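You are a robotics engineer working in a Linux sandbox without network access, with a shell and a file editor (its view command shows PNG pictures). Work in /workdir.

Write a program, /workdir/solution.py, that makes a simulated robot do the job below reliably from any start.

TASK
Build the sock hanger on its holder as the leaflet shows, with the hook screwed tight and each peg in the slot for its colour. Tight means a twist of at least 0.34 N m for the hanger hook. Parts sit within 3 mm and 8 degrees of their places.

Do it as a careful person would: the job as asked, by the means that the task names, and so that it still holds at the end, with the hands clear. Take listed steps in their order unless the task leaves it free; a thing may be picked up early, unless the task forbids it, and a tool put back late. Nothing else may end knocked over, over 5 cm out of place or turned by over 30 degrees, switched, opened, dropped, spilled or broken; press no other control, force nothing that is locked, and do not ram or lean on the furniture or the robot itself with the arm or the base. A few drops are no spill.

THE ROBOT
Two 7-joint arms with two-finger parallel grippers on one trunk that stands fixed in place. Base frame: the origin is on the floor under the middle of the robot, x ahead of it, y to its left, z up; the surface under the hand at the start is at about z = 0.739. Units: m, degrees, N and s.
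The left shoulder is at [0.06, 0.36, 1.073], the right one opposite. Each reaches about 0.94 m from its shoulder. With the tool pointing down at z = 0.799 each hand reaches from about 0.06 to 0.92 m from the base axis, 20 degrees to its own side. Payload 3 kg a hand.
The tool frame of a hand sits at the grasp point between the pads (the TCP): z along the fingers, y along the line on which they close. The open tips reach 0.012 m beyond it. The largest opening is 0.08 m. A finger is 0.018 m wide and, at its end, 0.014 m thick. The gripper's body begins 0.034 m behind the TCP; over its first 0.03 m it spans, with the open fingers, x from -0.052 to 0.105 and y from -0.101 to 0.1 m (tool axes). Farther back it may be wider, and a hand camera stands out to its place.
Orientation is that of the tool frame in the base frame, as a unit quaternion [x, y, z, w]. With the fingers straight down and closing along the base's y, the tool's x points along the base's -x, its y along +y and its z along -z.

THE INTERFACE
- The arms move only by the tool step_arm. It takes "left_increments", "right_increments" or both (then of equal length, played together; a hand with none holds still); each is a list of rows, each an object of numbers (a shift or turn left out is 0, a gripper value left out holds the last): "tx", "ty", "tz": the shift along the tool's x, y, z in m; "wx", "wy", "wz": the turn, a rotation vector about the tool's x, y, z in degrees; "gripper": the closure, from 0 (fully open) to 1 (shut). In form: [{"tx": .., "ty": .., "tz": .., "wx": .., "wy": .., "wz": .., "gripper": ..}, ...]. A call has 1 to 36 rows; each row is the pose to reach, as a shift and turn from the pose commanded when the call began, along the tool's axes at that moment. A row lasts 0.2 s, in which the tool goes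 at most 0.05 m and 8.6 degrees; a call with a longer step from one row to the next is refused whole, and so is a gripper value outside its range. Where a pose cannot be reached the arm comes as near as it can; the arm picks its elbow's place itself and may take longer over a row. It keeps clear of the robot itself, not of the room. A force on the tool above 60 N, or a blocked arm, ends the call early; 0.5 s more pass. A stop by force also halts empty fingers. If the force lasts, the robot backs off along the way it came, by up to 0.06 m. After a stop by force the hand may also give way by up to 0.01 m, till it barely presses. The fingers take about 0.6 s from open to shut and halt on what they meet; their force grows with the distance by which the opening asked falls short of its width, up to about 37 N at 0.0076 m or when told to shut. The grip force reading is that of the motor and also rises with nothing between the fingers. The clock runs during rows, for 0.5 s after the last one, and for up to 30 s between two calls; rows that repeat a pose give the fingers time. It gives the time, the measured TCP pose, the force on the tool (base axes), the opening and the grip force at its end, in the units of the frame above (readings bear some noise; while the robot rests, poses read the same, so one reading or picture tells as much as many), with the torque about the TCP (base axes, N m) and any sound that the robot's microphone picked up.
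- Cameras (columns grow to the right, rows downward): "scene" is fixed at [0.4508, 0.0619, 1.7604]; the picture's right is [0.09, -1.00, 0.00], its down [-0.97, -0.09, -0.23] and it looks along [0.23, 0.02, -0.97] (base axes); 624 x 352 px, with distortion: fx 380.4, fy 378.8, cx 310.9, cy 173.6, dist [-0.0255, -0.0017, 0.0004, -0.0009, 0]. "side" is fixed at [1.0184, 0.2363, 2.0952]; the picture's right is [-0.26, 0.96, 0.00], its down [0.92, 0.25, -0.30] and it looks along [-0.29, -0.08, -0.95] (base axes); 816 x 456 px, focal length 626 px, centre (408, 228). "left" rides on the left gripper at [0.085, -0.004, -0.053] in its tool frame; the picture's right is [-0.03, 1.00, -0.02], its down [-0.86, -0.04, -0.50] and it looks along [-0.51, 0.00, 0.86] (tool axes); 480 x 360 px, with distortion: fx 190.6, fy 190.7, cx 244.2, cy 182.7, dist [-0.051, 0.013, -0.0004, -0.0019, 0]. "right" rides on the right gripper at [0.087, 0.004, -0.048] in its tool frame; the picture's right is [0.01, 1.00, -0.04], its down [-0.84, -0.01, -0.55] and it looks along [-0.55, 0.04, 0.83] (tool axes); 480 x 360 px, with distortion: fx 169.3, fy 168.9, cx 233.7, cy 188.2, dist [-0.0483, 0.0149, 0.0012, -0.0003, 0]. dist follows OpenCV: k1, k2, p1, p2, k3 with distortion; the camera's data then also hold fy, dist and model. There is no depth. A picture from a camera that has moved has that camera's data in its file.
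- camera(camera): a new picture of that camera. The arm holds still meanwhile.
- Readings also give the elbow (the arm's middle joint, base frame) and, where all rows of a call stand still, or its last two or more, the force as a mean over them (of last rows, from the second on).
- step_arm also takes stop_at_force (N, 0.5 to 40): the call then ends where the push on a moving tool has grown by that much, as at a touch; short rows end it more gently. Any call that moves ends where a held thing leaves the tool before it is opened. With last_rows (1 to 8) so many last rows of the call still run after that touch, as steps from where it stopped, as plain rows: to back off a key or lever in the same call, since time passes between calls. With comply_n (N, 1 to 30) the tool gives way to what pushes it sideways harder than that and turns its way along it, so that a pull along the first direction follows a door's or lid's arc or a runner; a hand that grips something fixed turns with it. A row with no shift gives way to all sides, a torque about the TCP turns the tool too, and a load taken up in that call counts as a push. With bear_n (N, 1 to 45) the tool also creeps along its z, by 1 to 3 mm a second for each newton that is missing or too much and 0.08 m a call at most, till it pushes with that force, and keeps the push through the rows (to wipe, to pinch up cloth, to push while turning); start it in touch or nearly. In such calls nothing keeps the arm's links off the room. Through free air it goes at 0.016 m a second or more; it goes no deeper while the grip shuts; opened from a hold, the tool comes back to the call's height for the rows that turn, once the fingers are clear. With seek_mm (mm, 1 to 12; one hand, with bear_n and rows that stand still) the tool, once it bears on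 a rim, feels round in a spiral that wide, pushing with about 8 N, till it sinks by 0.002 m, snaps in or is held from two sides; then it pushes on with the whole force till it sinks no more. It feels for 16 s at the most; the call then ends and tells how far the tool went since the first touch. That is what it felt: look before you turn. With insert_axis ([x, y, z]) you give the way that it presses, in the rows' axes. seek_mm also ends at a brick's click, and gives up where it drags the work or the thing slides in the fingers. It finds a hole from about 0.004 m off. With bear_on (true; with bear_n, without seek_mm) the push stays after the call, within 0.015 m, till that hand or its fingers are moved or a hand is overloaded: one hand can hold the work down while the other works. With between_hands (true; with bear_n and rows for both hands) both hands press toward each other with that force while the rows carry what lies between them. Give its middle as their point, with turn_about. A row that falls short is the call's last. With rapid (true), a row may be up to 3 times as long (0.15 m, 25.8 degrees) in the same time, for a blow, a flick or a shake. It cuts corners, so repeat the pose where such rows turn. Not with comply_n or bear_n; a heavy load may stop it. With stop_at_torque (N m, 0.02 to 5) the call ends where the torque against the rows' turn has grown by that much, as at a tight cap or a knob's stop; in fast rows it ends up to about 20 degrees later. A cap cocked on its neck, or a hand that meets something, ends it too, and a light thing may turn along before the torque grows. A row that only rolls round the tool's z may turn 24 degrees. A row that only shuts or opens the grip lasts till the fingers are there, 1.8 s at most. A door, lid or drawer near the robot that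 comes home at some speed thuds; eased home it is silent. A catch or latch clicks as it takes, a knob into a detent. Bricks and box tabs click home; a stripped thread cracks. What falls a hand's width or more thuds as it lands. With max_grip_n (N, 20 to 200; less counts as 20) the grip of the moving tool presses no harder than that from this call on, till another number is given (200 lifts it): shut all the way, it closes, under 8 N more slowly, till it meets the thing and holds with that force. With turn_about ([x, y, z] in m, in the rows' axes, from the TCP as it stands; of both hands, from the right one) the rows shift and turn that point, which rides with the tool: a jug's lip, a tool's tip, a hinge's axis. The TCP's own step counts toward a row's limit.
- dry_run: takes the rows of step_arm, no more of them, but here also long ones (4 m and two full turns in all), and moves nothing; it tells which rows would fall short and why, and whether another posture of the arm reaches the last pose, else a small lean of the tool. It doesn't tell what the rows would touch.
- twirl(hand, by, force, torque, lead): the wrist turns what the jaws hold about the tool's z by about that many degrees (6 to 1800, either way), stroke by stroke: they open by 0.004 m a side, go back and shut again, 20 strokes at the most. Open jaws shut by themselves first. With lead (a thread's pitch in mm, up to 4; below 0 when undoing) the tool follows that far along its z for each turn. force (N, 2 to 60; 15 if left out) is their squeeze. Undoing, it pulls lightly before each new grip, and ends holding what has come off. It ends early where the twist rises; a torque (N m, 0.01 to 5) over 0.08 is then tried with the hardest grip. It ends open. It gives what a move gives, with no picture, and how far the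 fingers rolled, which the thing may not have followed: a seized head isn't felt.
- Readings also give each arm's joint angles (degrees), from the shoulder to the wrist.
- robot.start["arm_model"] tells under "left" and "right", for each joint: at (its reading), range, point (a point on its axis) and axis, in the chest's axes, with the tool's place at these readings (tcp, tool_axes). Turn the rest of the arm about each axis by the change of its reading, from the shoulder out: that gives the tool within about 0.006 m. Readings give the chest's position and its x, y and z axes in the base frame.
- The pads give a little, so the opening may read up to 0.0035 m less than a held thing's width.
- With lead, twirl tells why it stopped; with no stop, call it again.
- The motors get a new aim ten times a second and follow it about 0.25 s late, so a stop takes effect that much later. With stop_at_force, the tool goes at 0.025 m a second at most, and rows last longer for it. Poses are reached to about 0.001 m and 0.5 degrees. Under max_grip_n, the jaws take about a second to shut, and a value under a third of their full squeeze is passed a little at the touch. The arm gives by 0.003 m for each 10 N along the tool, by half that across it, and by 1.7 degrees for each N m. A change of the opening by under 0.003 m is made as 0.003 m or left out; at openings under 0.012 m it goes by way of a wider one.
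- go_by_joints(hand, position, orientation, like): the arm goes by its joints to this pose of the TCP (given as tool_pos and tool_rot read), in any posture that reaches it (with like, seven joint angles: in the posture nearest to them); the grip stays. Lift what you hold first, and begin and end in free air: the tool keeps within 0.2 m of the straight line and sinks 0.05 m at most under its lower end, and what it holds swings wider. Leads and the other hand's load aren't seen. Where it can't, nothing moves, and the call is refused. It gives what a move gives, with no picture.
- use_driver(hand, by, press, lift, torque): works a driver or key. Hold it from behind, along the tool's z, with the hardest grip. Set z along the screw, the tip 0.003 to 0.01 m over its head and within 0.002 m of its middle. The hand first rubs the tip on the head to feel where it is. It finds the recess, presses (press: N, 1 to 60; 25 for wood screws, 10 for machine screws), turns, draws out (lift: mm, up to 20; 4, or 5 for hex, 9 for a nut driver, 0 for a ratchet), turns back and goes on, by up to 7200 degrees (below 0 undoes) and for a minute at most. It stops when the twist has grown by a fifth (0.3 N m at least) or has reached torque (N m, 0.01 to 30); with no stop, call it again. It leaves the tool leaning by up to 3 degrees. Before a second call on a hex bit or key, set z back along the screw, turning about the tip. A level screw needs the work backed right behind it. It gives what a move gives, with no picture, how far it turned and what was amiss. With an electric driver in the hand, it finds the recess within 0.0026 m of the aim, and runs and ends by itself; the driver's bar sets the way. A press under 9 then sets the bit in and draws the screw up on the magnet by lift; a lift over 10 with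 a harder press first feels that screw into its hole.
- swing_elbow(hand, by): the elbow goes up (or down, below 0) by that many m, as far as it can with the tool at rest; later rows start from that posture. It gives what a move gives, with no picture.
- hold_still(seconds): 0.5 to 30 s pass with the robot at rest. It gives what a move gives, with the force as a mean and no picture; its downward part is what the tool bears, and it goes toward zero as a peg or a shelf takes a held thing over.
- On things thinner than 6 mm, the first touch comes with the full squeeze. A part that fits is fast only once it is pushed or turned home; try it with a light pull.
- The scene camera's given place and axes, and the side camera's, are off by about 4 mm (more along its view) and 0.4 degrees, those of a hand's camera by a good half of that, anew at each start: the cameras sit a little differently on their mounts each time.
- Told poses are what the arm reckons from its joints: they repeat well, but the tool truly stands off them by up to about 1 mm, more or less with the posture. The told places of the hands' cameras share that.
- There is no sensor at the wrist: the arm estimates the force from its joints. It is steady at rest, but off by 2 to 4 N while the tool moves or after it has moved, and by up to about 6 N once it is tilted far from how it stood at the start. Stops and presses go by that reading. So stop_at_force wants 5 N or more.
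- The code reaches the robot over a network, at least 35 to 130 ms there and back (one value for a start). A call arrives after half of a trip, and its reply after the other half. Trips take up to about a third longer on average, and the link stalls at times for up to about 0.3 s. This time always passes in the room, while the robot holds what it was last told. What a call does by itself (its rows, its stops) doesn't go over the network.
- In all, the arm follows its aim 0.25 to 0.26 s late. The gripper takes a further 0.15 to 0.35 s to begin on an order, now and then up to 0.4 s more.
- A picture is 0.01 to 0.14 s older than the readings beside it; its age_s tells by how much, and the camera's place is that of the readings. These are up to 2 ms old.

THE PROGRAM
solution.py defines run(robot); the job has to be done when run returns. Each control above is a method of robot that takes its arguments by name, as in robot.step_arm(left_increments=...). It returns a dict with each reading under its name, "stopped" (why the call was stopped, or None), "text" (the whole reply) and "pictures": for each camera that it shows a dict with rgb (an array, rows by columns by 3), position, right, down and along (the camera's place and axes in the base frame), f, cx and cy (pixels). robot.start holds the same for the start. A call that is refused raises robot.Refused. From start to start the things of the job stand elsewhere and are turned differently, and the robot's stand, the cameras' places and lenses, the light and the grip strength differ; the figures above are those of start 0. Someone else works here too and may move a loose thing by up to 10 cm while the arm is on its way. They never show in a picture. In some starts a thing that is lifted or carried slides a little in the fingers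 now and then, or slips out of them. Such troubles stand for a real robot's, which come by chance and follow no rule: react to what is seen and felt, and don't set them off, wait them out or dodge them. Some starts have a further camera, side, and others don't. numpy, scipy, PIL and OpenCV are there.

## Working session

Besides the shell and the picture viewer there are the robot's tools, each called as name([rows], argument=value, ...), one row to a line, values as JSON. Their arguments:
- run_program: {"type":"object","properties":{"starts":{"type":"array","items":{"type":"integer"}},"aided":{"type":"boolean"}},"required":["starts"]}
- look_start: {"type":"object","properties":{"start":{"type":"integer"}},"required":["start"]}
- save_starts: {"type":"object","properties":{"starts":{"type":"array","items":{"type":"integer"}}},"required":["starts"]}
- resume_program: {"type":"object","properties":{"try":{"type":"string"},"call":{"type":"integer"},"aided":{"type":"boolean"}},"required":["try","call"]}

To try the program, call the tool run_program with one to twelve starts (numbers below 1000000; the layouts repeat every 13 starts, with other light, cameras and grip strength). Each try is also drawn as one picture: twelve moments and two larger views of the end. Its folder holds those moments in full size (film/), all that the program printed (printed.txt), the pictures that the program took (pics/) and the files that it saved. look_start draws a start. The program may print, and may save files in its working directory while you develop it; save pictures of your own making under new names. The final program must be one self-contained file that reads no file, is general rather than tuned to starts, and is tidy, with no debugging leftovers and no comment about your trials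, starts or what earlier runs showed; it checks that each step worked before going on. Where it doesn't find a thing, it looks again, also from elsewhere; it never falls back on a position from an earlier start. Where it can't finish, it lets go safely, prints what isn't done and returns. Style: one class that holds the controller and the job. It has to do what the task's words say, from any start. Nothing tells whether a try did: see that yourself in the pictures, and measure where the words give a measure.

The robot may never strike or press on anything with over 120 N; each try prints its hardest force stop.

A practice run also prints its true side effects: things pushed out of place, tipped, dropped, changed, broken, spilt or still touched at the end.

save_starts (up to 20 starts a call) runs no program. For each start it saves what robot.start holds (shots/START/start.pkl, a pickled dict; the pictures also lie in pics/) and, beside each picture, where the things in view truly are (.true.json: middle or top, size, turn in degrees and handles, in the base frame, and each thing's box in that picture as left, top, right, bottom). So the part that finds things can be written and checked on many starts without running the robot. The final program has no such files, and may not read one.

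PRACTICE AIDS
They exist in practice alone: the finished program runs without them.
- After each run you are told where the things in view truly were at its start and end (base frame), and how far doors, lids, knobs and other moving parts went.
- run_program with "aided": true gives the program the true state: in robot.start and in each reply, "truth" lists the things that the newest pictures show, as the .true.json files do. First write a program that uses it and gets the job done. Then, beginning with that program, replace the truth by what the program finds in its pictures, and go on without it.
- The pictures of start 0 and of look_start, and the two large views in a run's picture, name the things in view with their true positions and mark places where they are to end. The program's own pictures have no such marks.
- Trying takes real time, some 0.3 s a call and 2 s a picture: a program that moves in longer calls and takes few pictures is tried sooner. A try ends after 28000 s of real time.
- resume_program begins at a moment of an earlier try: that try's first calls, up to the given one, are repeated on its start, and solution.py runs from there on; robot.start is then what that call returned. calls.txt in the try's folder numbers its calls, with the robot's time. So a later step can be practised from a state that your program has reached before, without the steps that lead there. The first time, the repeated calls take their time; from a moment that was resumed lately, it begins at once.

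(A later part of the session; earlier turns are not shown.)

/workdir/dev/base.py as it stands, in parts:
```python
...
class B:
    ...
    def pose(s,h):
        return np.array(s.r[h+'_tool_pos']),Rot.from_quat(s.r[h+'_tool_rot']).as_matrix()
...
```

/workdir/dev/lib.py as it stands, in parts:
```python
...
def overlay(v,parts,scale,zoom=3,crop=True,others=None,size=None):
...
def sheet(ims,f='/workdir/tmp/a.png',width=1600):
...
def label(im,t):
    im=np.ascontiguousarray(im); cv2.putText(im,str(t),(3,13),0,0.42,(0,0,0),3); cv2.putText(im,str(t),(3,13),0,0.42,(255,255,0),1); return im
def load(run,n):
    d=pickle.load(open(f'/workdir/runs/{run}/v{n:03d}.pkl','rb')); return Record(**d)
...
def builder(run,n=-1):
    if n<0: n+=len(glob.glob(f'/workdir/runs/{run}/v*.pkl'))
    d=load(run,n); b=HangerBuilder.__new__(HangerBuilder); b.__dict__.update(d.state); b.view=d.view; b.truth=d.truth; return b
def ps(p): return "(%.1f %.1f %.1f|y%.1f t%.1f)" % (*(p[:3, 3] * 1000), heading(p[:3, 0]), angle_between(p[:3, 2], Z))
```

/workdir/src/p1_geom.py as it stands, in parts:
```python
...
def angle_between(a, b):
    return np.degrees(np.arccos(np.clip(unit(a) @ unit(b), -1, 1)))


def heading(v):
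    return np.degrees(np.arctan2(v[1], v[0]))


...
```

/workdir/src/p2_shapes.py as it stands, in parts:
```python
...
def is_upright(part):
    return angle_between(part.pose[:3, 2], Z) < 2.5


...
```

```bash
cd /workdir && cat src/p3_vision.py src/p4_find.py
```

```text
# ---------------------------------------------------------------------------- pictures

def make_view(picture, hand=None, tool=None, opening=0.0, mount=None, balance=1.0):
    """A picture with its camera; mount holds the correction that all views of a camera share."""
    u, _, vt = np.linalg.svd(np.array([picture["right"], picture["down"], picture["along"]]).T)
    told = shift(picture["position"])
    told[:3, :3] = u @ vt
    rgb = np.asarray(picture["rgb"])
    return Record(rgb=rgb, told=told, hand=hand, tool=tool, opening=opening, balance=balance,
                  mount=np.eye(4) if mount is None else mount,
                  focal=np.array([picture["f"], picture.get("fy", picture["f"])]),
                  centre=np.array([picture["cx"], picture["cy"]]) - PIXEL_OFFSET,
                  distortion=np.array(picture.get("dist", np.zeros(5)), float))


def camera_of(view):
    return view.told @ view.mount


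def project(view, points):
    """Pixels of points, and whether they fall within the picture."""
    local = apply(inverse(camera_of(view)), points)
    depth = np.maximum(local[..., 2], 1e-4)
    x, y = (local[..., 0] / depth).clip(-9, 9), (local[..., 1] / depth).clip(-9, 9)
    k1, k2, p1, p2, k3 = view.distortion
    r2 = np.minimum(x * x + y * y, 5.0)
    gain = 1 + r2 * (k1 + r2 * (k2 + r2 * k3))
    pixels = np.stack([x * gain + 2 * p1 * x * y + p2 * (r2 + 2 * x * x),
                       y * gain + 2 * p2 * x * y + p1 * (r2 + 2 * y * y)], -1) * view.focal + view.centre
    limit = np.array(view.rgb.shape[1::-1]) - 4
    return pixels, (r2 < 4.0) & (pixels > 3).all(-1) & (pixels < limit).all(-1)


def rays_of(view, pixels):
    normal = (np.reshape(pixels, (-1, 1, 2)) - view.centre) / view.focal
    normal = cv2.undistortPoints(normal, np.eye(3), view.distortion).reshape(-1, 2)
    return unit(np.c_[normal, np.ones(len(normal))] @ camera_of(view)[:3, :3].T)


def on_level(view, pixels, height):
    """Where the pixels' sight lines meet a level plane."""
    eye, rays = camera_of(view)[:3, 3], rays_of(view, pixels)
    return eye + rays * ((height - eye[2]) / np.minimum(rays[:, 2:], -1e-3))


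def sample(image, pixels):
    pixels = np.asarray(pixels, np.float32)
    grid = pixels.reshape(-1, pixels.shape[-2], 2)
    values = cv2.remap(image, grid, None, cv2.INTER_LINEAR, borderMode=cv2.BORDER_REPLICATE)
    return values.reshape(pixels.shape[:-1] + image.shape[2:])


def in_sight(view, points, parts, scale):
    """Which points the picture shows, hidden neither by the fingers nor by the parts."""
    eye = camera_of(view)[:3, 3]
    seen = project(view, points)[1]
    if view.tool is not None:
        into = inverse(view.tool)
        body = [[(-0.03, -0.11, -0.1), (0.018, 0.11, -0.032)]]
        boxes = np.vstack([grown(finger_boxes(view.opening), 2 * MM), body])
        seen &= ~hidden_by(boxes, (), apply(into, eye), apply(into, points))
    for part in parts:
        shape, into = model(part.kind), inverse(part.pose)
        origin, local = apply(into, eye) / scale, apply(into, points) / scale
        rays = local - origin
        nearest = (-rays @ origin / (rays ** 2).sum(1)).clip(0, 1)
        near = seen & (np.linalg.norm(origin + nearest[:, None] * rays, axis=1) < shape.reach)
        if near.any():
            seen[near] = ~hidden_by(grown(shape.boxes, -MM), shape.cylinders + MM * np.array([-1, 1, -1]),
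                                    origin, local[near])
    return seen


def best_views(views, place, parts, scale):
    """The three views that show most of the ground round a place, from nearby and from above."""
    points = place + 0.035 * np.array(list(product(range(-2, 3), range(-2, 3), [0])))
    merits = []
    for view in views:
        toward = camera_of(view)[:3, 3] - place
        merits.append(in_sight(view, points, parts, scale).mean() ** 3 * toward[2] / (toward @ toward))
    return [views[n] for n in np.argsort(merits)[::-1][:3] if merits[n] >= 0.1 * max(merits)]


def outline(part, view, scale, others=()):
    """The part's edges that a view should show: points, tangents and their sample numbers."""
    shape = model(part.kind)
    eye = apply(inverse(part.pose), camera_of(view)[:3, 3]) / scale
    toward = eye - shape.points
    span = np.linalg.norm(toward, axis=1)
    sideways = unit(np.cross(shape.tangents, toward))
    across = np.cross(sideways, shape.tangents)
    facing = np.c_[(shape.normals_a * across).sum(1), (shape.normals_b * across).sum(1)]
    outward = shape.normals_a + shape.normals_b
    is_round, is_crease = ~outward.any(1), (facing > 0).all(1)
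    sideways[(sideways * outward).sum(1) < 0] *= -1
    points = shape.points + shape.radii[:, None] * np.where(is_crease[:, None], unit(outward), sideways)
    face_pixels = (facing * shape.widths).min(1) * view.focal[0] / span
    keep = np.where(is_crease, (face_pixels > 3.0) & (shape.radii < 1.5 * MM), is_round | (facing > 0).any(1))
    keep &= np.abs((shape.tangents * toward).sum(1)) < 0.97 * span
    numbers = np.flatnonzero(keep)
    points = apply(part.pose, scale * points[numbers])
    seen = in_sight(view, points, [part] + [p for p in others if p is not part], scale)
    return points[seen], shape.tangents[numbers[seen]] @ part.pose[:3, :3].T, numbers[seen]


def find_edges(view, points, tangents, reach):
    """Searches across each model edge for the picture's edge.

    Gives the offsets in pixels, the edges' strengths and how a point's offset changes as it moves.
    """
    pixels = project(view, points)[0]
    slopes = np.stack([project(view, points + 1e-4 * axis)[0] - pixels for axis in (X, Y, Z)], -1) / 1e-4
    along = unit(np.einsum("nij,nj->ni", slopes, tangents))
    across = along[:, ::-1] * (1, -1)
    steps = np.arange(-reach - 1.5, reach + 1.6, 0.5)
    line = pixels[:, None] + steps[:, None] * across[:, None]
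    image, blur = view.rgb.astype(np.float32), max(1.0, reach / 3)
    profile = np.mean([sample(image, line + side * along[:, None]) for side in (-1.5, -0.5, 0.5, 1.5)], 0)
    change = np.linalg.norm(ndimage.gaussian_filter1d(profile, blur, axis=1, order=1, mode="nearest"), axis=-1)
    change = (change * 24 / np.sqrt(profile.mean((1, 2)) + 44)[:, None])[:, 2:-2]
    before, here, after = change[:, :-2], change[:, 1:-1], change[:, 2:]
    steps = steps[3:-3]
    merit = here * ((here >= before) & (here > after)) * np.exp(-(steps / reach) ** 2)
    best = np.arange(len(points)), merit.argmax(1)
    bend = np.minimum(before[best] - 2 * here[best] + after[best], -1e-6)
    offsets = steps[best[1]] + (0.25 * (before[best] - after[best]) / bend).clip(-0.5, 0.5)
    return offsets, here[best] * (merit[best] > 0), np.einsum("ni,nij->nj", across, slopes)


def edge_weights(offsets, strengths, tolerance):
    return ((strengths - 2) / 8).clip(0, 1) / (1 + (offsets / tolerance) ** 2) ** 2


def fit(body, views, scale, freedom, reaches=(4, 3, 2, 2), others=(), frame=None, calibrate=False):
    """Moves parts, as one rigid body, so that their edges match the pictures.

    freedom holds the expected errors along (mm) and about (degrees) the axes of frame. With
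    calibrate, the scale and the camera's mount are fitted too. Gives the share of the edges
    that were found in place, their number, and the scale.
    """
    frame = shift(middle_of(body[0], scale)) if frame is None else frame
    mounts = list({id(view.mount): view.mount for view in views}.values())
    sigmas = [MM * np.array(freedom[:3]), np.radians(freedom[3:]), [0.03]]
    sigmas += [[3 * MM] * 3 + [0.005] * 3] * len(mounts) + [[0.25 * MM] * 3 + [0.0005] * 3] * len(views)
    stiffness = 1 / np.maximum(np.concatenate(sigmas if calibrate else sigmas[:2]), 1e-7) ** 2
    total = np.zeros(len(stiffness))
    for number, mount in enumerate(mounts if calibrate else ()):
        total[7 + 6 * number:][:6] = np.r_[mount[:3, 3], np.radians(rotation_of(mount))]
    found = expected = 0
    for reach in reaches:
        normal, right, found, expected = np.diag(stiffness), -stiffness * total, 0, 0
        for (number, view), part in product(enumerate(views), body):
            points, tangents, _ = outline(part, view, scale, [*body, *others])
            if len(points) < 4:
                continue
            offsets, strengths, slopes = find_edges(view, points, tangents, reach)
            rows = np.zeros((len(points), len(total)))
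            rows[:, :6] = motion_slopes(frame, points, slopes)
            if calibrate:
                shared = 7 + 6 * [mount is view.mount for mount in mounts].index(True)
                own = 7 + 6 * (len(mounts) + number)
                rows[:, 6] = (slopes * (points - part.pose[:3, 3])).sum(1)
                rows[:, shared:shared + 6] = rows[:, own:own + 6] = -motion_slopes(camera_of(view), points, slopes)
                offsets = offsets - rows[:, own:own + 6] @ total[own:own + 6]
            weights = edge_weights(offsets, strengths, reach / 2.5) * 2
            normal += rows.T @ (rows * weights[:, None])
            right += rows.T @ (weights * offsets)
            found += np.sum((np.abs(offsets) < 0.9) & (strengths > 3))
            expected += len(points)
        step = np.linalg.solve(normal, right)
        total += step
        motion = frame @ small_motion(step[:6]) @ inverse(frame)
        frame = frame @ shift(step[:3])
        for part in body:
            part.pose = motion @ part.pose
        if calibrate:
            scale *= 1 + step[6]
            for number, mount in enumerate(mounts):
                mount[:] = mount @ small_motion(step[7 + 6 * number:][:6])
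    return Record(share=found / max(expected, 1), count=found, scale=scale)


def small_motion(step):
    return shift(step[:3]) @ turn(np.degrees(step[3:]))


def motion_slopes(frame, points, slopes):
    return np.c_[slopes @ frame[:3, :3], np.cross(points - frame[:3, 3], slopes) @ frame[:3, :3]]


# ---------------------------------------------------------------------- finding things

def white_balance(pictures):
    pixels = np.vstack([rgb[::2, ::2].reshape(-1, 3) for rgb in pictures]).astype(np.float32)
    pixels = pixels[pixels.max(1) < 250]
    white = np.median(pixels[pixels.min(1) >= np.percentile(pixels.min(1), 96)], axis=0)
    return white.mean() / white


def ramp(values, zero, one):
    return np.clip((values - zero) / (one - zero), 0, 1)


def colour_match(rgb, colour):
    """How well white-balanced pixels match a colour of the kit, from 0 to 1."""
    red, green, blue = np.moveaxis(np.log(rgb + 4), -1, 0)
    if colour == "teal":
        return ramp(green - red, 0.1, 0.35) * ramp(blue - green, 0.22, 0.12) * ramp(blue - green, -0.5, -0.3)
    if colour == "blue":
        return ramp(blue - red, 0.1, 0.35) * ramp(blue - green, 0.08, 0.2)
    if colour == "red":
        return ramp(red - green, 0.55, 0.8)
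    if colour == "yellow":
        return ramp(green - blue, 0.5, 0.75) * ramp(red - green, 0.36, 0.22)
    return ramp(rgb.min(-1) / (rgb.max(-1) + 1), 0.62, 0.8)


def colour_map(view, colour, table):
    rgb = cv2.GaussianBlur(np.float32(view.rgb * view.balance), (0, 0), 0.6)
    match = colour_match(rgb, colour)
    pixels, shown = project(view, level_grid(table, 0.02)[8:-10])
    if shown.any():
        ground = np.median(sample(rgb, pixels)[shown], axis=0)
        if colour == "white":
            match *= ramp(rgb.min(-1) / ground.min(), 1.15, 1.6)
        elif colour_match(ground, colour) > 0.1:
            match *= ramp(rgb.max(-1) / ground.max(), 1.15, 1.5)
    return match.astype(np.float32)


def level_grid(height, cell):
    x, y = np.meshgrid(*(np.arange(low, high, cell) for low, high in AREA.T), indexing="ij")
    return np.stack([x, y, np.full_like(x, height)], -1)


def edge_field(views, height, cell):
    """Edge directions on a level plane, as doubled-angle vectors averaged over the views."""
    grid = level_grid(height, cell)
    total, count = np.zeros(grid.shape[:2] + (2,), np.float32), np.full(grid.shape[:2], 0.05, np.float32)
    for view in views:
        pixels, shown = project(view, grid)
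        flat = np.log(sample(view.rgb, pixels) + np.float32(20))
        dx, dy = (cv2.Sobel(flat, -1, *order) / 8 for order in ((0, 1), (1, 0)))
        field = np.stack([(dx * dx - dy * dy).sum(-1), 2 * (dx * dy).sum(-1)], -1)
        weight = shown * unit(camera_of(view)[:3, 3] - grid)[..., 2] ** 6
        total += field * (weight / ((dx * dx + dy * dy).sum(-1) + 0.04 ** 2))[..., None]
        count += weight
    return cv2.GaussianBlur(total / count[..., None], (0, 0), 1.2)


def search_upright(body, views, table, scale, count, cell=2 * MM):
    """The likeliest poses of parts that stand on the table, by their level edges: (score, pose)."""
    points, tangents = [], []
    for part in body:
        shape = model(part.kind)
        on_top = shape.normals_a[:, 2] + shape.normals_b[:, 2] > 0.9
        points.append(apply(part.pose, scale * (shape.points + shape.radii[:, None]
                                                * (shape.normals_a + shape.normals_b))[on_top]))
        tangents.append(shape.tangents[on_top])
    points, tangents = np.vstack(points), np.vstack(tangents)
    upper = points[:, 2] > (points[:, 2].min() + points[:, 2].max()) / 2
    layers = [(layer, edge_field(views, table + points[layer, 2].mean(), cell)) for layer in (upper, ~upper)]
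    half = int(np.linalg.norm(points[:, :2], axis=1).max() / cell) + 2
    yaws = np.arange(0, 360 / SYMMETRY[body[0].kind], 200 / half)
    scores = np.zeros((len(yaws),) + layers[0][1].shape[:2], np.float32)
    for (number, yaw), (layer, field) in product(enumerate(yaws), layers):
        cells = np.round(apply(turn(Z, yaw), points[layer])[:, :2] / cell).astype(int) + half
        doubled = 2 * (np.arctan2(tangents[layer, 1], tangents[layer, 0]) + np.radians(yaw + 90))
        for channel, values in enumerate((np.cos(doubled), np.sin(doubled))):
            kernel = np.zeros((2 * half + 1,) * 2, np.float32)
            np.add.at(kernel, tuple(cells.T), values / len(points))
            scores[number] += cv2.filter2D(field[..., channel], -1, kernel, borderType=cv2.BORDER_CONSTANT)
    best, found = scores.max(0), []
    for _ in range(count):
        i, j = np.unravel_index(best.argmax(), best.shape)
        place = np.r_[AREA[0] + cell * np.array([i, j]), table]
        found.append((best[i, j], shift(place) @ turn(Z, yaws[scores[:, i, j].argmax()])))
        best[max(i - 12, 0):i + 13, max(j - 12, 0):j + 13] = -1
    return found


def silhouette(kind, pose, view, scale):
    """The part's filled outline in a picture, cropped, with the crop's first pixel."""
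    shape = model(kind)
    pixels = project(view, apply(pose, scale * shape.corners))[0].clip(-200, 1000)
    corner = np.floor(pixels.min(0)).astype(int)
    mask = np.zeros(np.ceil(pixels.max(0) - corner).astype(int)[::-1] + 1, np.uint8)
    for piece in np.split(np.int32(16 * (pixels - corner)), shape.piece_ends):
        cv2.fillConvexPoly(mask, cv2.convexHull(piece), 1, shift=4)
    return mask, corner


def crop(image, corner, size):
    """A window of an image, zero where it lies outside."""
    return cv2.warpAffine(image, np.float32([[1, 0, -corner[0]], [0, 1, -corner[1]]]),
                          (int(size[0]), int(size[1])), flags=cv2.INTER_NEAREST)


def evidence(view, colour, table, scale, known):
    """Per pixel: 1 where the colour shows, -1 where it doesn't, 0 where known things cover it."""
    match = 2 * colour_map(view, colour, table) - 1
    for part in known:
        if project(view, apply(part.pose, scale * model(part.kind).corners))[1].any():
            mask, corner = silhouette(part.kind, part.pose, view, scale)
            covered = cv2.dilate(crop(mask, -corner, match.shape[::-1]), np.ones((3, 3))) > 0
            may_show = part.kind in ("holder", "rack") or part.colour not in (colour, None)
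            match[covered] = match[covered].clip(-0.1, 1 if may_show else 0)
    for box in grown(finger_boxes(view.opening), 3 * MM) if view.tool is not None else ():
        pixels = project(view, apply(view.tool, list(product(*box.T))))[0]
        cv2.fillConvexPoly(match, cv2.convexHull(np.int32(pixels)), 0)
    return match


def patches(view, match, table, smallest, largest):
    """The patches of a colour on the table whose areas (mm^2) are in range: (promise, place)."""
    _, labels, stats, centres = cv2.connectedComponentsWithStats(np.uint8(match > 0.2))
    places = on_level(view, centres, table + 0.015)
    local = apply(inverse(camera_of(view)), places)
    areas = stats[:, 4] * (local[:, 2] / MM / view.focal[0]) ** 2 * unit(local)[:, 2]
    inside = (places[:, :2] > AREA[0]).all(1) & (places[:, :2] < AREA[1]).all(1)
    whole = (stats[:, :2] > 0).all(1) & (stats[:, :2] + stats[:, 2:4] < match.shape[::-1]).all(1)
    promises = whole + np.bincount(labels.ravel(), match.ravel()) / stats[:, 4] * areas / (areas + 2 * smallest)
    return [(promises[n], places[n]) for n in range(1, len(areas)) if inside[n] and smallest < areas[n] < largest]


def silhouette_score(part, views, matches, scale):
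    """The evidence under the part's outline, and the outline's area."""
    score = area = 0
    for view, match in zip(views, matches):
        mask, corner = silhouette(part.kind, part.pose, view, scale)
        under = crop(match, corner, mask.shape[::-1]) * mask
        score, area = score + under.sum(), area + np.abs(under).sum()
    return score, max(area, 1)


def guesses(kind, view, match, place, table, scale, count):
    """The resting poses near a place whose outlines cover the evidence best."""
    margin = int(0.05 * view.focal[0] / np.linalg.norm(camera_of(view)[:3, 3] - place))
    found = []
    for rest, yaw in product(rests(kind), range(0, 360, 6 if kind == "arm" else 12)):
        part = new_part(kind, shift([*place[:2], table]) @ turn(Z, yaw) @ scaled(rest, scale))
        mask, corner = silhouette(kind, part.pose, view, scale)
        window = crop(match, corner - margin, np.array(mask.shape[::-1]) + 2 * margin)
        _, score, _, at = cv2.minMaxLoc(cv2.matchTemplate(window, np.float32(mask), cv2.TM_CCORR))
        middle = middle_of(part, scale)
        moved = on_level(view, project(view, middle)[0] + at - margin, middle[2])[0]
        found.append((score, shift(moved - middle) @ part.pose))
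    chosen = []
    for _, pose in sorted(found, key=lambda entry: -entry[0]):
        if len(chosen) < count and all(gap(twin, other)[1] > 40 for other in chosen for twin in twins(kind, pose)):
            chosen.append(pose)
    return chosen


def twins(kind, pose):
    """The poses in which a part looks the same."""
    return [pose @ turn(Z, 360 * n / SYMMETRY[kind]) for n in range(SYMMETRY[kind])]


def look_alikes(part):
    """Poses that a fit can mistake for one another: an arm slid along itself or turned end for end."""
    slides = product((0, 180), (0, -7, 7, -14, 14)) if part.kind == "arm" else [(0, 0)]
    return [part.pose @ turn(Z, yaw) @ shift(x * MM * X) for yaw, x in slides]


def best_match(candidates, views, matches, scale, known):
    """Fits each of the guessed parts to the pictures, and gives the one that explains them best."""
    for part in candidates:
        lean = 8 if part.kind in ("hook", "peg") else 0
        fit([part], views, scale, (10, 10, 0.3, lean, lean, 10), (5, 4, 3), known)
        result = fit([part], views, scale, (3, 3, 1, lean, lean, 5), (3, 2, 2), known)
        score, area = silhouette_score(part, views, matches, scale)
        part.share, part.cover = result.share * (result.count > 30), score / area
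        part.merit = max(score, 0) * part.share ** 2 * (1.2 if is_upright(part) else 1)
    return max(candidates, key=lambda part: part.merit)


def identify(kinds, views, matches, place, table, scale, known):
    """The part that best explains the patch at a place, or None."""
    best = best_match([new_part(kind, pose) for kind in kinds for view, match in zip(views[:2], matches)
                       for pose in guesses(kind, view, match, place, table, scale, 6)], views, matches, scale, known)
    best = best_match([new_part(best.kind, pose) for pose in look_alikes(best)], views, matches, scale, known)
    if best.share < 0.55 or best.cover < 0.3:
        return None
    if is_upright(best):
        best.pose = levelled(shift((table - best.pose[2, 3]) * Z) @ best.pose)
    return best


def find_loose(kinds, colour, views, table, scale, known):
    """Looks for loose parts of one colour, at most one for each entry of kinds."""
    kinds, found, tried = list(kinds), [], []
    while kinds:
        matches = {id(view): evidence(view, colour, table, scale, known + found) for view in views}
        seeds = [seed for view in views
                 for seed in patches(view, matches[id(view)], table, 120 if "peg" in kinds else 450, 14000)]
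        part = None
        for _, place in sorted(seeds, key=lambda seed: -seed[0]):
            if sum(np.linalg.norm(place - other) < 0.03 for other in tried) > 1 or len(tried) > 20:
                continue
            chosen = best_views(views, place, known, scale)
            shown = [matches[id(view)] for view in chosen]
            there = [crop(match, project(view, place)[0] - 12, (25, 25)).max() > 0.5 for view, match in zip(chosen, shown)]
            if np.mean(there) > 0.6:
                part = identify(sorted(set(kinds)), chosen, shown, place, table, scale, known + found)
                if part is not None:
                    break
                tried.append(place)
        if part is None:
            break
        part.colour = colour
        found.append(part)
        kinds.remove(part.kind)
    return found


def find_holder(views):
    """The holder and the kit's scale, or None."""
    starts = [start for lift in (-0.008, 0, 0.008) for start in search_upright(
        [new_part("holder", np.eye(4))], views, TABLE_HEIGHT + lift, 1.0, 2)]
    results = []
    for _, pose in sorted(starts, key=lambda start: -start[0])[:3]:
        holder = new_part("holder", pose)
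        mounts = {hand: np.eye(4) for hand in HANDS}
        copies = [Record(**{**vars(view), "mount": mounts[view.hand]}) for view in views]
        result = fit([holder], copies, 1.0, (10, 10, 10, 0, 0, 5), (5, 4, 4, 3, 3, 2, 2), calibrate=True)
        results.append(Record(holder=holder, mounts=mounts, **vars(result)))
    best = max(results, key=lambda result: result.share)
    return best if best.share > 0.5 else None


def rack_places(rack_pose, scale):
    return [rack_pose @ shift(scale * MM * np.array([i * SIZE.rack_pitch, j * SIZE.rack_row, SIZE.rack_top]))
            for i, j in product((-1, 0, 1), (-0.5, 0.5))]


def find_racks(views, table, scale):
    """The two racks, each as a list of the rack and its six pegs."""
    def loaded(pose):
        rack = new_part("rack", pose)
        return [rack] + [new_part("peg", place, carrier=rack) for place in rack_places(pose, scale)]

    candidates, racks = [], []
    for _, pose in search_upright(loaded(np.eye(4)), views, table, scale, 6):
        body = loaded(pose)
        chosen = best_views(views, middle_of(body[0], scale), [], scale)
        candidates.append((fit(body, chosen, scale, (5, 5, 0, 0, 0, 4), (6, 4, 3, 2, 2)).share, body))
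    for share, body in sorted(candidates, key=lambda candidate: -candidate[0]):
        if share > 0.55 and all(gap(body[0].pose, other[0].pose)[0] > 0.09 for other in racks):
            racks.append(body)
    return racks[:2]


def refind_rack(body, views, table, scale, known):
    """Finds a rack with its pegs again after it has been moved; tells whether it did."""
    was = body[0].pose
    alone = [new_part(part.kind, inverse(was) @ part.pose) for part in body]
    taken = [part.pose for part in known if part.kind == "rack" and part is not body[0]]
    for _, pose in search_upright(alone, views, table, scale, 6):
        pose = min(twins("rack", pose), key=lambda twin: gap(twin, was)[1])
        trial = [new_part(part.kind, pose @ part.pose) for part in alone]
        if (all(gap(pose, other)[0] > 0.08 for other in taken)
                and fit(trial, views, scale, (5, 5, 0, 0, 0, 4), (6, 4, 3, 2, 2)).share > 0.6):
            for part, found in zip(body, trial):
                part.pose = found.pose
            return True
    return False


def measure_held(part, view, scale, others):
    """The pose in the tool of a part between the fingers; it may have slid or turned on the pads."""
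    best = 0.45, part.pose
    slides = sorted(product((0, -6, 6), (0, -4, 5), (0, -10, 10, -20, 20)), key=np.linalg.norm)
    for x, z, pitch in slides:
        trial = new_part(part.kind, view.tool @ shift(MM * (x * X + z * Z)) @ turn(Y, pitch) @ inverse(view.tool) @ part.pose)
        result = fit([trial], [view], scale, (1.5, 0.5, 1.5, 0.05, 3, 0.1), (6, 4, 3, 2, 2), others, view.tool)
        if result.share > best[0] + 0.05:
            best = result.share, trial.pose
        if best[0] > 0.7:
            break
    return inverse(view.tool) @ best[1]


def find_leaflet(views, table, scale, known):
    """The leaflet, found as a white sheet of its width that stands on the table, or None."""
    half, lean = SIZE.sheet_width / 2, turn(Y, SIZE.sheet_lean)
    across = np.linspace(12 - half, half - 12, 9)
    inside = [(0, y, 10) for y in across] + [(0, side * (half - 12), z) for side in (-1, 1) for z in (30, 60, 90)]
    outside = [(0, y, -12) for y in across] + [(0, side * (half + 14), z) for side in (-1, 1) for z in (10, 30, 50)]
    poses = np.array([shift((x, y, table)) @ turned for turned in [turn(Z, yaw) @ lean for yaw in range(-18, 19, 3)]
                      for x in np.arange(0.76, 1.14, 0.01) for y in np.arange(-0.4, 0.5, 0.015)])
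    points = placed(poses, MM * np.array(inside + outside))
    total, count = 0, 0.5
    for view in views:
        pixels, shown = project(view, points)
        total, count = total + shown * sample(evidence(view, "white", table, scale, known), pixels), count + shown
    scores = (total / count) @ np.repeat((1, -1), len(inside)) / (2 * len(inside))
    leaflet = new_part("leaflet", poses[scores.argmax()])
    fit([leaflet], views, 1.0, (20, 0, 0, 0, 0, 4), (6, 5, 4, 3, 2), known, leaflet.pose @ inverse(lean))
    return leaflet if scores.max() > 0.3 else None


def colour_at(views, point, parts, scale):
    """The white-balanced colour of a point in the nearest view that shows it, or None."""
    patch = point + 2 * MM * np.array([X, Y, -X, -Y, 0 * X])
    for view in sorted(views, key=lambda view: np.linalg.norm(camera_of(view)[:3, 3] - point)):
        if in_sight(view, patch, parts, scale).all():
            return np.median(sample(view.rgb, project(view, patch)[0]), axis=0) * view.balance
    return None


def tint_of(rgb):
    logs = np.log(np.asarray(rgb) + 4.0)
    return logs - logs.mean(-1, keepdims=True)


def nearest_colour(rgb):
    """The peg colour that a sample shows, or None if it is too pale."""
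    strength, name = max((tint_of(rgb) @ unit(tint), name) for name, tint in PEG_TINTS.items())
    return name if strength > 0.15 else None


def share_out_colours(samples):
    """Names the colours of samples that hold equally many of each peg colour."""
    tints = tint_of(samples)
    names = list(PEG_TINTS) * (len(samples) // len(PEG_TINTS))
    wanted = np.array([PEG_TINTS[name] for name in names])
    costs = np.linalg.norm((tints - tints.mean(0))[:, None] - (wanted - wanted.mean(0)), axis=-1) ** 2
    return [names[n] for n in linear_sum_assignment(costs)[1]]


def read_plan(view, leaflet):
    """The pegs' colours from the hub outward in the leaflet's view from above, or None."""
    sideways, upward = np.meshgrid(np.arange(-110, 111), np.arange(-55, 76))
    sheet = PLAN_VIEW + MM * np.stack([0 * upward, sideways, upward], -1)
    flat = np.float32(sample(view.rgb, project(view, apply(leaflet.pose, sheet))[0]))
    tints = tint_of(flat) - np.median(tint_of(flat[:, 70:150]), axis=(0, 1))
    teal = cv2.GaussianBlur(tints[..., 1] - tints[..., 0], (0, 0), 6) * (np.abs(sideways) < 45) * (np.abs(upward) < 20)
    hub = np.array(np.unravel_index(teal.argmax(), teal.shape)[::-1])
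    diagonals = unit(list(product((-1, 1), repeat=2)))
    radii = (SIZE.hub_hole_at - SIZE.tenon_at + SIZE.slot_first + SIZE.slot_pitch * np.arange(3))[:, None, None]
    tints, readings = cv2.GaussianBlur(np.float32(tints), (0, 0), 1.5), []
    for size, order in product(np.arange(0.34, 0.45, 0.005), permutations(PEG_TINTS)):
        dots = sample(tints, hub + size * radii * diagonals).mean(1)
        wanted = np.array([PEG_TINTS[name] for name in order])
        readings.append((np.sum(dots * unit(wanted - wanted.mean(0))), order))
    score, order = max(readings)
    return order if teal.max() > 0.2 and score > 0.2 else None
```

```bash
cd /workdir && cat dev/lib.py dev/lg dev/sv.py dev/tr.py dev/ed.py; for s in 14 15 21; do echo == $s; tail -12 runs/015_start$s/log.txt | cut -c1-220; done
```

```text
import glob,pickle,sys,os,json,time
sys.path.insert(0,'/workdir/dev')
for _f in sorted(glob.glob('/workdir/src/p*.py')): exec(compile(open(_f).read(),_f,'exec'))
np.set_printoptions(precision=4,suppress=True,linewidth=170)
def lview(f,mounts,opening=0.08):
    d=pickle.load(open(f,'rb')); r=d['r']
    st=pickle.load(open('/workdir/shots/%s/start.pkl'%f.split('_start')[1].split('/')[0],'rb'))
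    v=make_view(d)
    for h in HANDS:
        if st['pictures'][h]['f']==d['f']:
            T=shift(st[h+'_tool_pos']); T[:3,:3]=Rotation.from_quat(st[h+'_tool_rot']).as_matrix()
            v=make_view(d,h,v.told@inverse(make_view(st['pictures'][h]).told)@T,opening,mounts.setdefault(h,np.eye(4)))
    v.r=r; v.name=f; return v
def overlay(v,parts,scale,zoom=3,crop=True,others=None,size=None):
    im=cv2.resize(v.rgb,None,fx=zoom,fy=zoom,interpolation=cv2.INTER_CUBIC); allp=[]
    for p in parts:
        P,T,_=outline(p,v,scale,parts if others is None else others)
        if len(P)==0: continue
        o,s,_=find_edges(v,P,T,3); px=(project(v,P)[0]+0.5)*zoom-0.5; allp.append(px)
        for q,a,b in zip(px,o,s): cv2.circle(im,tuple(np.round(q).astype(int)),1,(0,255,0) if abs(a)<0.7 and b>3 else (255,0,0),-1)
    if crop and allp:
        px=np.vstack(allp); lo=np.maximum(px.min(0)-12*zoom,0).astype(int); hi=(px.max(0)+12*zoom).astype(int)
        im=im[lo[1]:hi[1],lo[0]:hi[0]]
    if size and max(im.shape[:2])>size: k=size/max(im.shape[:2]); im=cv2.resize(im,None,fx=k,fy=k,interpolation=cv2.INTER_AREA)
    return im[::-1,::-1].copy() if v.hand else im
def sheet(ims,f='/workdir/tmp/a.png',width=1600):
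    rows=[[]]
    for i in ims:
        if rows[-1] and sum(j.shape[1]+3 for j in rows[-1])+i.shape[1]>width: rows.append([])
        rows[-1].append(i)
    rs=[]
    for r in rows:
        H=max(i.shape[0] for i in r); rs.append(np.hstack([np.pad(i,((0,H-i.shape[0]),(0,3),(0,0))) for i in r]))
    W=max(i.shape[1] for i in rs)
    cv2.imwrite(f,np.vstack([np.pad(i,((0,3),(0,W-i.shape[1]),(0,0))) for i in rs])[...,::-1])
def label(im,t):
    im=np.ascontiguousarray(im); cv2.putText(im,str(t),(3,13),0,0.42,(0,0,0),3); cv2.putText(im,str(t),(3,13),0,0.42,(255,255,0),1); return im
def load(run,n):
    d=pickle.load(open(f'/workdir/runs/{run}/v{n:03d}.pkl','rb')); return Record(**d)
def survey_views(run,count=13):
    st=load(run,count+1).state
    V=[load(run,n).view for n in range(count)]
    for v in V: v.mount=st['mounts'][v.hand]; v.balance=st['balances'][v.hand]
    return V,Record(**st)
def builder(run,n=-1):
    if n<0: n+=len(glob.glob(f'/workdir/runs/{run}/v*.pkl'))
    d=load(run,n); b=HangerBuilder.__new__(HangerBuilder); b.__dict__.update(d.state); b.view=d.view; b.truth=d.truth; return b
def ps(p): return "(%.1f %.1f %.1f|y%.1f t%.1f)" % (*(p[:3, 3] * 1000), heading(p[:3, 0]), angle_between(p[:3, 2], Z))
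#!/bin/bash
# lg RUN FROM_PATTERN NLINES [WIDTH]
sed -n "/$2/,\$p" runs/$1/log.txt | sed 's/{"[a-z]* joints allow[^}]*}//; s/  */ /g; s/stop_at_force/saf/; s/ q \[[^]]*\]//; s/stopped in row \([0-9]*\) ([a-z]* hand): the force on the tool changed.*/r\1 force/' | grep -v "=travel True\|^ *travel\|=look_at\|^ *plan \|^ *confirm \|=confirm True\|^ *aim \|^ *let_go\|^ *insert \|^ *shows_colour\|=shows_colour T\|=reach_for T\|carry_out\|^ *pick \|^ *next_move\|=pick T\|^ *reach_for\|^ *press \|^ *sits " | cut -c1-${4:-150} | head -${3:-60}
"""sv.py RUN zoom n n n ... : saved views with the believed parts drawn (suffix r: raw)"""
from lib import *
ims=[]
for a in sys.argv[3:]:
    d=load(sys.argv[1],int(a.rstrip('r')))
    ims.append(label(overlay(d.view,[] if a.endswith('r') else d.parts,d.scale,float(sys.argv[2]),crop=False),a))
sheet(ims)
from lib import *
for n in sys.argv[2:]:
    d=load(sys.argv[1],int(n)); print(n,[(x['name'][7:],*[int(round(1000*c)) for c in x['centre']],int(x['yaw']),x['tilt']) for x in d.truth if 'peg' not in x['name']])
def sub(f,a,b,n=1):
    f='/workdir/src/'+f if '/' not in f else f
    s=open(f).read(); assert a in s,('missing',a[:60]); assert n==0 or s.count(a)==n,('count',s.count(a),a[:60]); open(f,'w').write(s.replace(a,b))
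def between(f,a,b,new):
    f='/workdir/src/'+f if '/' not in f else f
    s=open(f).read(); i=s.index(a); j=s.index(b,i+1); open(f,'w').write(s[:i]+new+s[j:])
G,S,V,F,P,J='p1_geom.py p2_shapes.py p3_vision.py p4_find.py p5_plan.py p6_job.py'.split()
== 14
    try: r = f(self, *a, **k)
             ~^^^^^^^^^^^^^^^
  File "solution.py", line 1728, in build
    self.do_step(seats)
    ~~~~~~~~~~~~^^^^^^^
  File "solution.py", line 1762, in g
    try: r = f(self, *a, **k)
             ~^^^^^^^^^^^^^^^
  File "solution.py", line 1721, in do_step
    raise RuntimeError(f"no {seats[0].colour} {seats[0].kind} could be brought to its seat")
RuntimeError: no teal hook could be brought to its seat

== 15
    try: r = f(self, *a, **k)
             ~^^^^^^^^^^^^^^^
  File "solution.py", line 1728, in build
    self.do_step(seats)
    ~~~~~~~~~~~~^^^^^^^
  File "solution.py", line 1762, in g
    try: r = f(self, *a, **k)
             ~^^^^^^^^^^^^^^^
  File "solution.py", line 1721, in do_step
    raise RuntimeError(f"no {seats[0].colour} {seats[0].kind} could be brought to its seat")
RuntimeError: no teal hub could be brought to its seat

== 21
    try: r = f(self, *a, **k)
             ~^^^^^^^^^^^^^^^
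  File "solution.py", line 1728, in build
    self.do_step(seats)
    ~~~~~~~~~~~~^^^^^^^
  File "solution.py", line 1762, in g
    try: r = f(self, *a, **k)
             ~^^^^^^^^^^^^^^^
  File "solution.py", line 1721, in do_step
    raise RuntimeError(f"no {seats[0].colour} {seats[0].kind} could be brought to its seat")
RuntimeError: no teal hub could be brought to its seat
```

```bash
cd /workdir && for s in 14 15 21; do echo == $s; dev/lg 015_start$s "^ *do_step" 45 190 | grep -v "File\|try:\|~~\|self\.\|raise" | tail -32; done
```

```text
== 14
 PIC 15 left
 held hub 0.89 n136 /1 d [-0.3 -0.5 0.3] [ 0.1 -0.1 0. ] (711.6 37.2 805.6|y49.6 t0.4) TRUE d[-0.4 -0.1 -0.7] y140.0 t0
 refit holder 0.93 n248 /1 d [ 0.5 -0.2 -0. ] [0. 0. 0.] (712.5 37.8 733.4|y49.3 t0.0) 
 #42 l 2r [712.5 38.9 832.9] F [1.4, -0.5, 0.7] Tz -0.04 w51.9/56 t98 
 =aim (712.9 38.4 813.5|y49.2 t179.8) 
 #43 l 4r {'saf': 7} [712.6 38.7 817.2] F [0.0, -1.5, 2.5] Tz -0.07 w51.9/56 t99 
 #44 l 6r {'saf': 7.166666666666667} [713.5 38.3 813.6] F [-0.5, -0.9, 1.5] Tz -0.17 w51.9/56 t101 STOP r6 force
 =press 8.27e-05 
 =insert True 
 =deliver True 
 #45 l 1r g68 [712.8 38.7 813.6] F [0.0, -1.6, 1.0] Tz -0.12 w67.8/0 t102 
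 #46 l 4r [712.1 38.3 858.5] F [0.5, 0.4, -0.2] Tz -0.23 w67.8/0 t103 
 PIC 16 left
 height_in_place hub/teal(713.1 37.7 785.8|y49.1 t0.1) hub view16
 refit holder 0.95 n255 /1 d [ 0. 0.2 -0. ] [0. 0. 0.] (712.6 38.0 733.4|y49.3 t0.0) 
 refit hub 0.99 n159 /1 d [-1. 0.3 0.1] [0. 0. 0.2] (712.2 38.0 785.9|y49.4 t0.0) TRUE d[-0.2 0. -1. ] y139.0 t0
 =height_in_place 0.0001876 
 =sits True 
 do_step [4]
 =next_move move[6.6 left arm/white(758.1 107.6 733.4|y-85.9 t0.0) grip(-5.1 0.0 22.1|y180.0 t180.0) end(657.5 -25.7 803.3|y-130.6 t0.0) final=arm 3] 
 #48 l 11r g80 [757.2 113.7 819.3] F [0.1, -1.0, 0.2] Tz -0.09 w79.8/0 t108 
 PIC 17 left
 refit arm 0.96 n165 /10 d [ 0.1 -0.3 -0. ] [0. 0. 0.] (758.2 107.2 733.4|y-85.9 t0.0) TRUE d[-0.2 -0.2 -0.9] y-86.0 t0
 #50 l 1r g36 [757. 113.4 818.8] F [-0.1, -1.0, -0.3] Tz 0.0 w36.3/0 t110 
 #51 l 2r [757. 111.7 795.4] F [1.4, -0.6, -0.1] Tz -0.2 w36.3/0 t111 
 #52 l 8r {'saf': 9} [757.8 112.3 755.4] F [0.7, -0.3, 1.6] Tz -0.14 w36.3/0 t113 
 #53 l 1r g0 [757.8 112.4 755.5] F [0.6, -0.2, 1.7] Tz -0.14 w21.0/56 t114 
 #54 l 3r [757.5 112.8 780.2] F [0.6, -2.2, -0.9] Tz -0.26 w21.0/56 t115 
 deliver move[6.6 left arm/white(757.9 107.7 758.1|y-85.8 t0.0) grip(-5.1 0.0 22.1|y180.0 t180.0) end(657.5 -25.7 803.3|y-130.6 t0.0) final=arm 3]
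 #55 l 12r [660.9 -21.8 845.9] F [0.7, -2.6, 1.0] Tz -0.14 w21.0/56 t118 
 PIC 18 left
 held arm 0.94 n130 /1 d [-0.2 0. 0.1] [ 0. -0. -0.] (657.3 -25.7 823.9|y-130.4 t0.2) TRUE d[-0.4 0.7 -0.5] y-130.0 t0
== 15
 do_step [hub]
Traceback (most recent call last):
RuntimeError: no teal hub could be brought to its seat

== 21
 do_step [hub]
Traceback (most recent call last):
RuntimeError: no teal hub could be brought to its seat
```

```bash
cd /workdir && cat > dev/t5.py <<'E'
"""t5.py RUN...: list the surveyed things"""
from lib import *
for run in sys.argv[1:]:
    n=min(13,len(glob.glob(f'/workdir/runs/{run}/v*.pkl'))-1)
    b=builder(run,n)
    print(run,'scale %.3f'%b.scale,'lost',[p.kind for p in b.lost])
    print('   ',' '.join('%s(%d,%d,%d%s)'%(p.kind,*(1000*p.pose[:2,3]),heading(p.pose[:3,0] if p.kind!='hook' else p.pose[:3,2]),'' if is_upright(p) or p.kind=='leaflet' else ',t%d'%angle_between(p.pose[:3,2],Z)) for p in b.parts if p.kind!='peg'))
E
cd dev && OMP_NUM_THREADS=1 python t5.py 015_start{13..24}
```

```text
015_start13 scale 0.984 lost []
    holder(703,100,49) rack(626,-132,95) rack(829,-93,96) leaflet(972,184,4) hub(748,233,135) hook(735,487,134,t94) arm(687,351,-71) arm(534,339,-62) arm(810,422,-55) arm(625,177,76)
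015_start14 scale 1.026 lost []
    holder(711,38,49) rack(816,-171,103) rack(664,-172,107) leaflet(972,-24,9) hub(569,5,155) hook(889,267,38,t93) arm(729,340,-103) arm(592,364,54) arm(604,225,10) arm(758,107,-85)
015_start15 scale 0.992 lost []
    holder(724,163,49) rack(769,-114,57) rack(614,-136,95) leaflet(872,229,6) hub(923,542,14) hook(581,103,107,t94) arm(772,506,-87) arm(650,356,81) arm(702,336,81) arm(575,252,-39)
015_start16 scale 1.030 lost []
    holder(719,73,43) rack(824,-203,58) rack(613,-215,74) leaflet(998,170,-3) hub(834,515,21) hook(879,330,2,t94) arm(783,344,-75) arm(669,292,11) arm(635,142,175) arm(884,251,-164)
015_start17 scale 1.002 lost []
    holder(730,30,49) rack(843,-197,74) rack(674,-274,77) leaflet(949,124,2) hub(622,378,153) hook(835,445,156,t93) arm(818,313,-84) arm(727,227,-125) arm(550,266,84) arm(766,99,-82)
015_start18 scale 0.967 lost []
    holder(741,2,43) rack(801,-265,99) rack(674,-209,84) leaflet(998,50,-5) hub(624,165,137) hook(871,211,-126,t93) arm(742,129,-78) arm(650,345,61) arm(788,279,0) arm(822,325,-177)
015_start19 scale 1.026 lost []
    holder(718,64,46) rack(799,-214,130) rack(609,-159,90) leaflet(974,5,4) hub(788,69,84) hook(728,367,-168,t93) arm(726,224,-75) arm(849,296,69) arm(562,301,97) arm(677,70,-134)
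015_start20 scale 0.983 lost []
    holder(740,116,51) rack(794,-110,94) rack(650,-111,108) leaflet(1014,170,5) hub(536,440,99) hook(878,194,-84,t93) arm(640,145,39) arm(715,425,21) arm(870,477,-28) arm(791,353,-4)
015_start21 scale 0.987 lost []
    holder(700,161,51) rack(810,-58,89)
015_start22 scale 0.977 lost []
    holder(701,-98,39) rack(831,-345,79) rack(587,-306,93) leaflet(983,-100,-5) hub(899,150,95) hook(699,290,-110,t94) arm(771,179,-43) arm(752,-178,65) arm(604,-141,42) arm(858,-45,-88)
015_start23 scale 1.009 lost []
    holder(732,-33,41) rack(807,-289,60) rack(643,-324,86) leaflet(993,-24,-3) hub(758,236,9) hook(609,-19,-159,t93) arm(634,239,72) arm(917,139,96) arm(621,108,176) arm(833,41,-31)
015_start24 scale 0.993 lost []
    holder(729,-72,42) rack(795,-371,59) rack(603,-305,74) leaflet(988,-159,3) hub(889,288,-1) hook(786,207,-118,t94) arm(588,44,-89) arm(688,131,-95) arm(870,-64,18) arm(684,-69,43)
```

```bash
cd /workdir && grep -v "^ *#\|travel" runs/015_start21/log.txt | cut -c1-200 | head -90; ls runs/015_start21/ | head -50
```

```text
build
  survey
    overview 0
      PIC 0 right
      PIC 1 right
      PIC 2 left
      PIC 3 left
      PIC 4 left
    =overview [view0,view1,view2,view3,view4] 
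    calibrate [view0,view1,view2,view3,view4]
      look_at [0.7011 0.1611 0.781 ] 0.21 45 0 [left]
        PIC 5 left
      =look_at view5 
      look_at [0.7011 0.1611 0.781 ] 0.21 0 20 [left]
        PIC 6 left
      =look_at view6 
      look_at [0.7011 0.1611 0.781 ] 0.19 -45 0 [left]
        PIC 7 left
      =look_at view7 
      look_at [0.7011 0.1611 0.781 ] 0.21 -120 0 [left]
        PIC 8 left
      =look_at view8 
      look_at [0.7011 0.1611 0.781 ] 0.21 -45 0 [right]
        PIC 9 right
      =look_at view9 
      look_at [0.7011 0.1611 0.781 ] 0.21 0 20 [right]
        PIC 10 right
      =look_at view10 
      look_at [0.7011 0.1611 0.781 ] 0.19 45 0 [right]
        PIC 11 right
      =look_at view11 
      look_at [0.7011 0.1611 0.781 ] 0.21 120 0 [right]
        PIC 12 right
      =look_at view12 
      fit holder 1 share 0.71 n3603 d [-0.2  0.7  7.4] [ 0. -0.  0.] (700.8 161.8 748.4|y51.3 t0.0) 
      scale 0.9867 [(array([3. , 2. , 1.9]), array([-0.18,  0.06, -0.2 ])), (array([-1.2,  7.2, -5.3]), array([0.82, 0.46, 0.02]))]
    =calibrate [8] cpu8.6
    overview 1
      PIC 13 right
      PIC 14 right
      PIC 15 left
      PIC 16 left
      PIC 17 left
    =overview [view13,view14,view15,view16,view17] 
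    overview 2
      PIC 18 right
      PIC 19 right
      PIC 20 left
      PIC 21 left
      PIC 22 left
    =overview [view18,view19,view20,view21,view22] 
  =survey None cpu48.6
  read_leaflet
    look_at [ 0.9891 -0.05    0.8021] 0.2 0 15
      PIC 23 left
    =look_at view23 
  =read_leaflet [yellow,blue,red] 
  lay_out [yellow,blue,red]
  =lay_out [[hub],[4],[hook],[4],[4],[4]] 
  do_step [hub]
    next_move [hub]
Traceback (most recent call last):
  File "solution.py", line 1820, in run
    try: b.build()
         ~~~~~~~^^
  File "solution.py", line 1762, in g
    try: r = f(self, *a, **k)
             ~^^^^^^^^^^^^^^^
  File "solution.py", line 1728, in build
    self.do_step(seats)
    ~~~~~~~~~~~~^^^^^^^
  File "solution.py", line 1762, in g
    try: r = f(self, *a, **k)
             ~^^^^^^^^^^^^^^^
  File "solution.py", line 1721, in do_step
    raise RuntimeError(f"no {seats[0].colour} {seats[0].kind} could be brought to its seat")
RuntimeError: no teal hub could be brought to its seat

calls.txt
film
film.png
log.txt
pics
printed.txt
solution.py
v000.pkl
v001.pkl
v002.pkl
v003.pkl
v004.pkl
v005.pkl
v006.pkl
v007.pkl
v008.pkl
v009.pkl
v010.pkl
v011.pkl
v012.pkl
v013.pkl
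v014.pkl
v015.pkl
v016.pkl
v017.pkl
v018.pkl
v019.pkl
v020.pkl
v021.pkl
v022.pkl
v023.pkl
```

look_start(start=21)

```text
time_s: 0.0
left_tool_pos: [0.4734, 0.2592, 1.0968]
left_tool_rot: [0.0, 1.0, 0.0, 0.0]
left_ft_force: [0.0, 0.0, 0.0]
left_wrist_torque: [0.0, 0.0, 0.0]
left_grip_width: 0.0799
left_gripper_force: 0.1
left_joint angles: [5.1, -22.7, 7.9, 138.2, 3.3, 64.3, 10.9]
left_elbow: [0.013, 0.3531, 1.396]
right_tool_pos: [0.5962, -0.2306, 1.0177]
right_tool_rot: [0.001, 1.0, 0.0, 0.0]
right_ft_force: [0.0, 0.0, 0.0]
right_wrist_torque: [0.0, 0.0, 0.0]
right_grip_width: 0.0799
right_gripper_force: 0.0
right_joint angles: [8.8, 3.9, 4.9, 122.0, -0.4, 54.1, 14.0]
right_elbow: [0.161, -0.337, 1.3829]
chest position: [-0.0, -0.0001, 1.073]
chest axes: [[1.0, 0.0, 0.0], [0.0, 1.0, 0.0], [0.0, 0.0, 1.0]]
pictures: runs/016_start21/pics/000_scene.png, runs/016_start21/pics/000_right.png, runs/016_start21/pics/000_left.png, runs/016_start21/pics/000_side.png
```

```bash
cd /workdir/dev && rm -f ../tmp/a.png; OMP_NUM_THREADS=1 python - <<'E'
from lib import *
d=load('015_start21',23)
ims=[]
for n in (3,5,6,8,9,10):
    v=load('015_start21',n).view; v.mount=d.state['mounts'][v.hand]
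    ims.append(label(overlay(v,d.parts,d.scale,1.1,crop=False),n))
sheet(ims)
print([(p.kind,ps(p.pose)) for p in d.parts if p.kind!='peg'])
print([(x['name'],x['centre']) for x in d.truth if 'peg' not in x['name']])
E
```

```text
[('holder', '(700.8 161.8 748.4|y51.3 t0.0)'), ('rack', '(810.1 -58.6 748.4|y89.4 t0.0)'), ('rack', '(650.8 -39.8 748.4|y104.7 t0.0)'), ('leaflet', '(939.6 95.0 748.4|y7.2 t30.0)'), ('hub', '(653.0 254.3 800.1|y83.8 t180.0)'), ('hook', '(854.4 420.1 772.7|y-114.8 t92.2)'), ('arm', '(574.7 397.2 748.4|y-35.1 t0.0)'), ('arm', '(817.8 221.6 748.4|y-139.6 t0.0)'), ('arm', '(844.3 492.3 748.4|y-128.6 t0.0)'), ('arm', '(544.0 129.4 748.4|y96.4 t0.0)')]
[('hanger hub', [0.654, 0.255, 0.775]), ('hanger arm', [0.545, 0.13, 0.76]), ('hanger arm', [0.575, 0.397, 0.76]), ('hanger arm', [0.844, 0.493, 0.76]), ('hanger arm', [0.819, 0.221, 0.76])]
```

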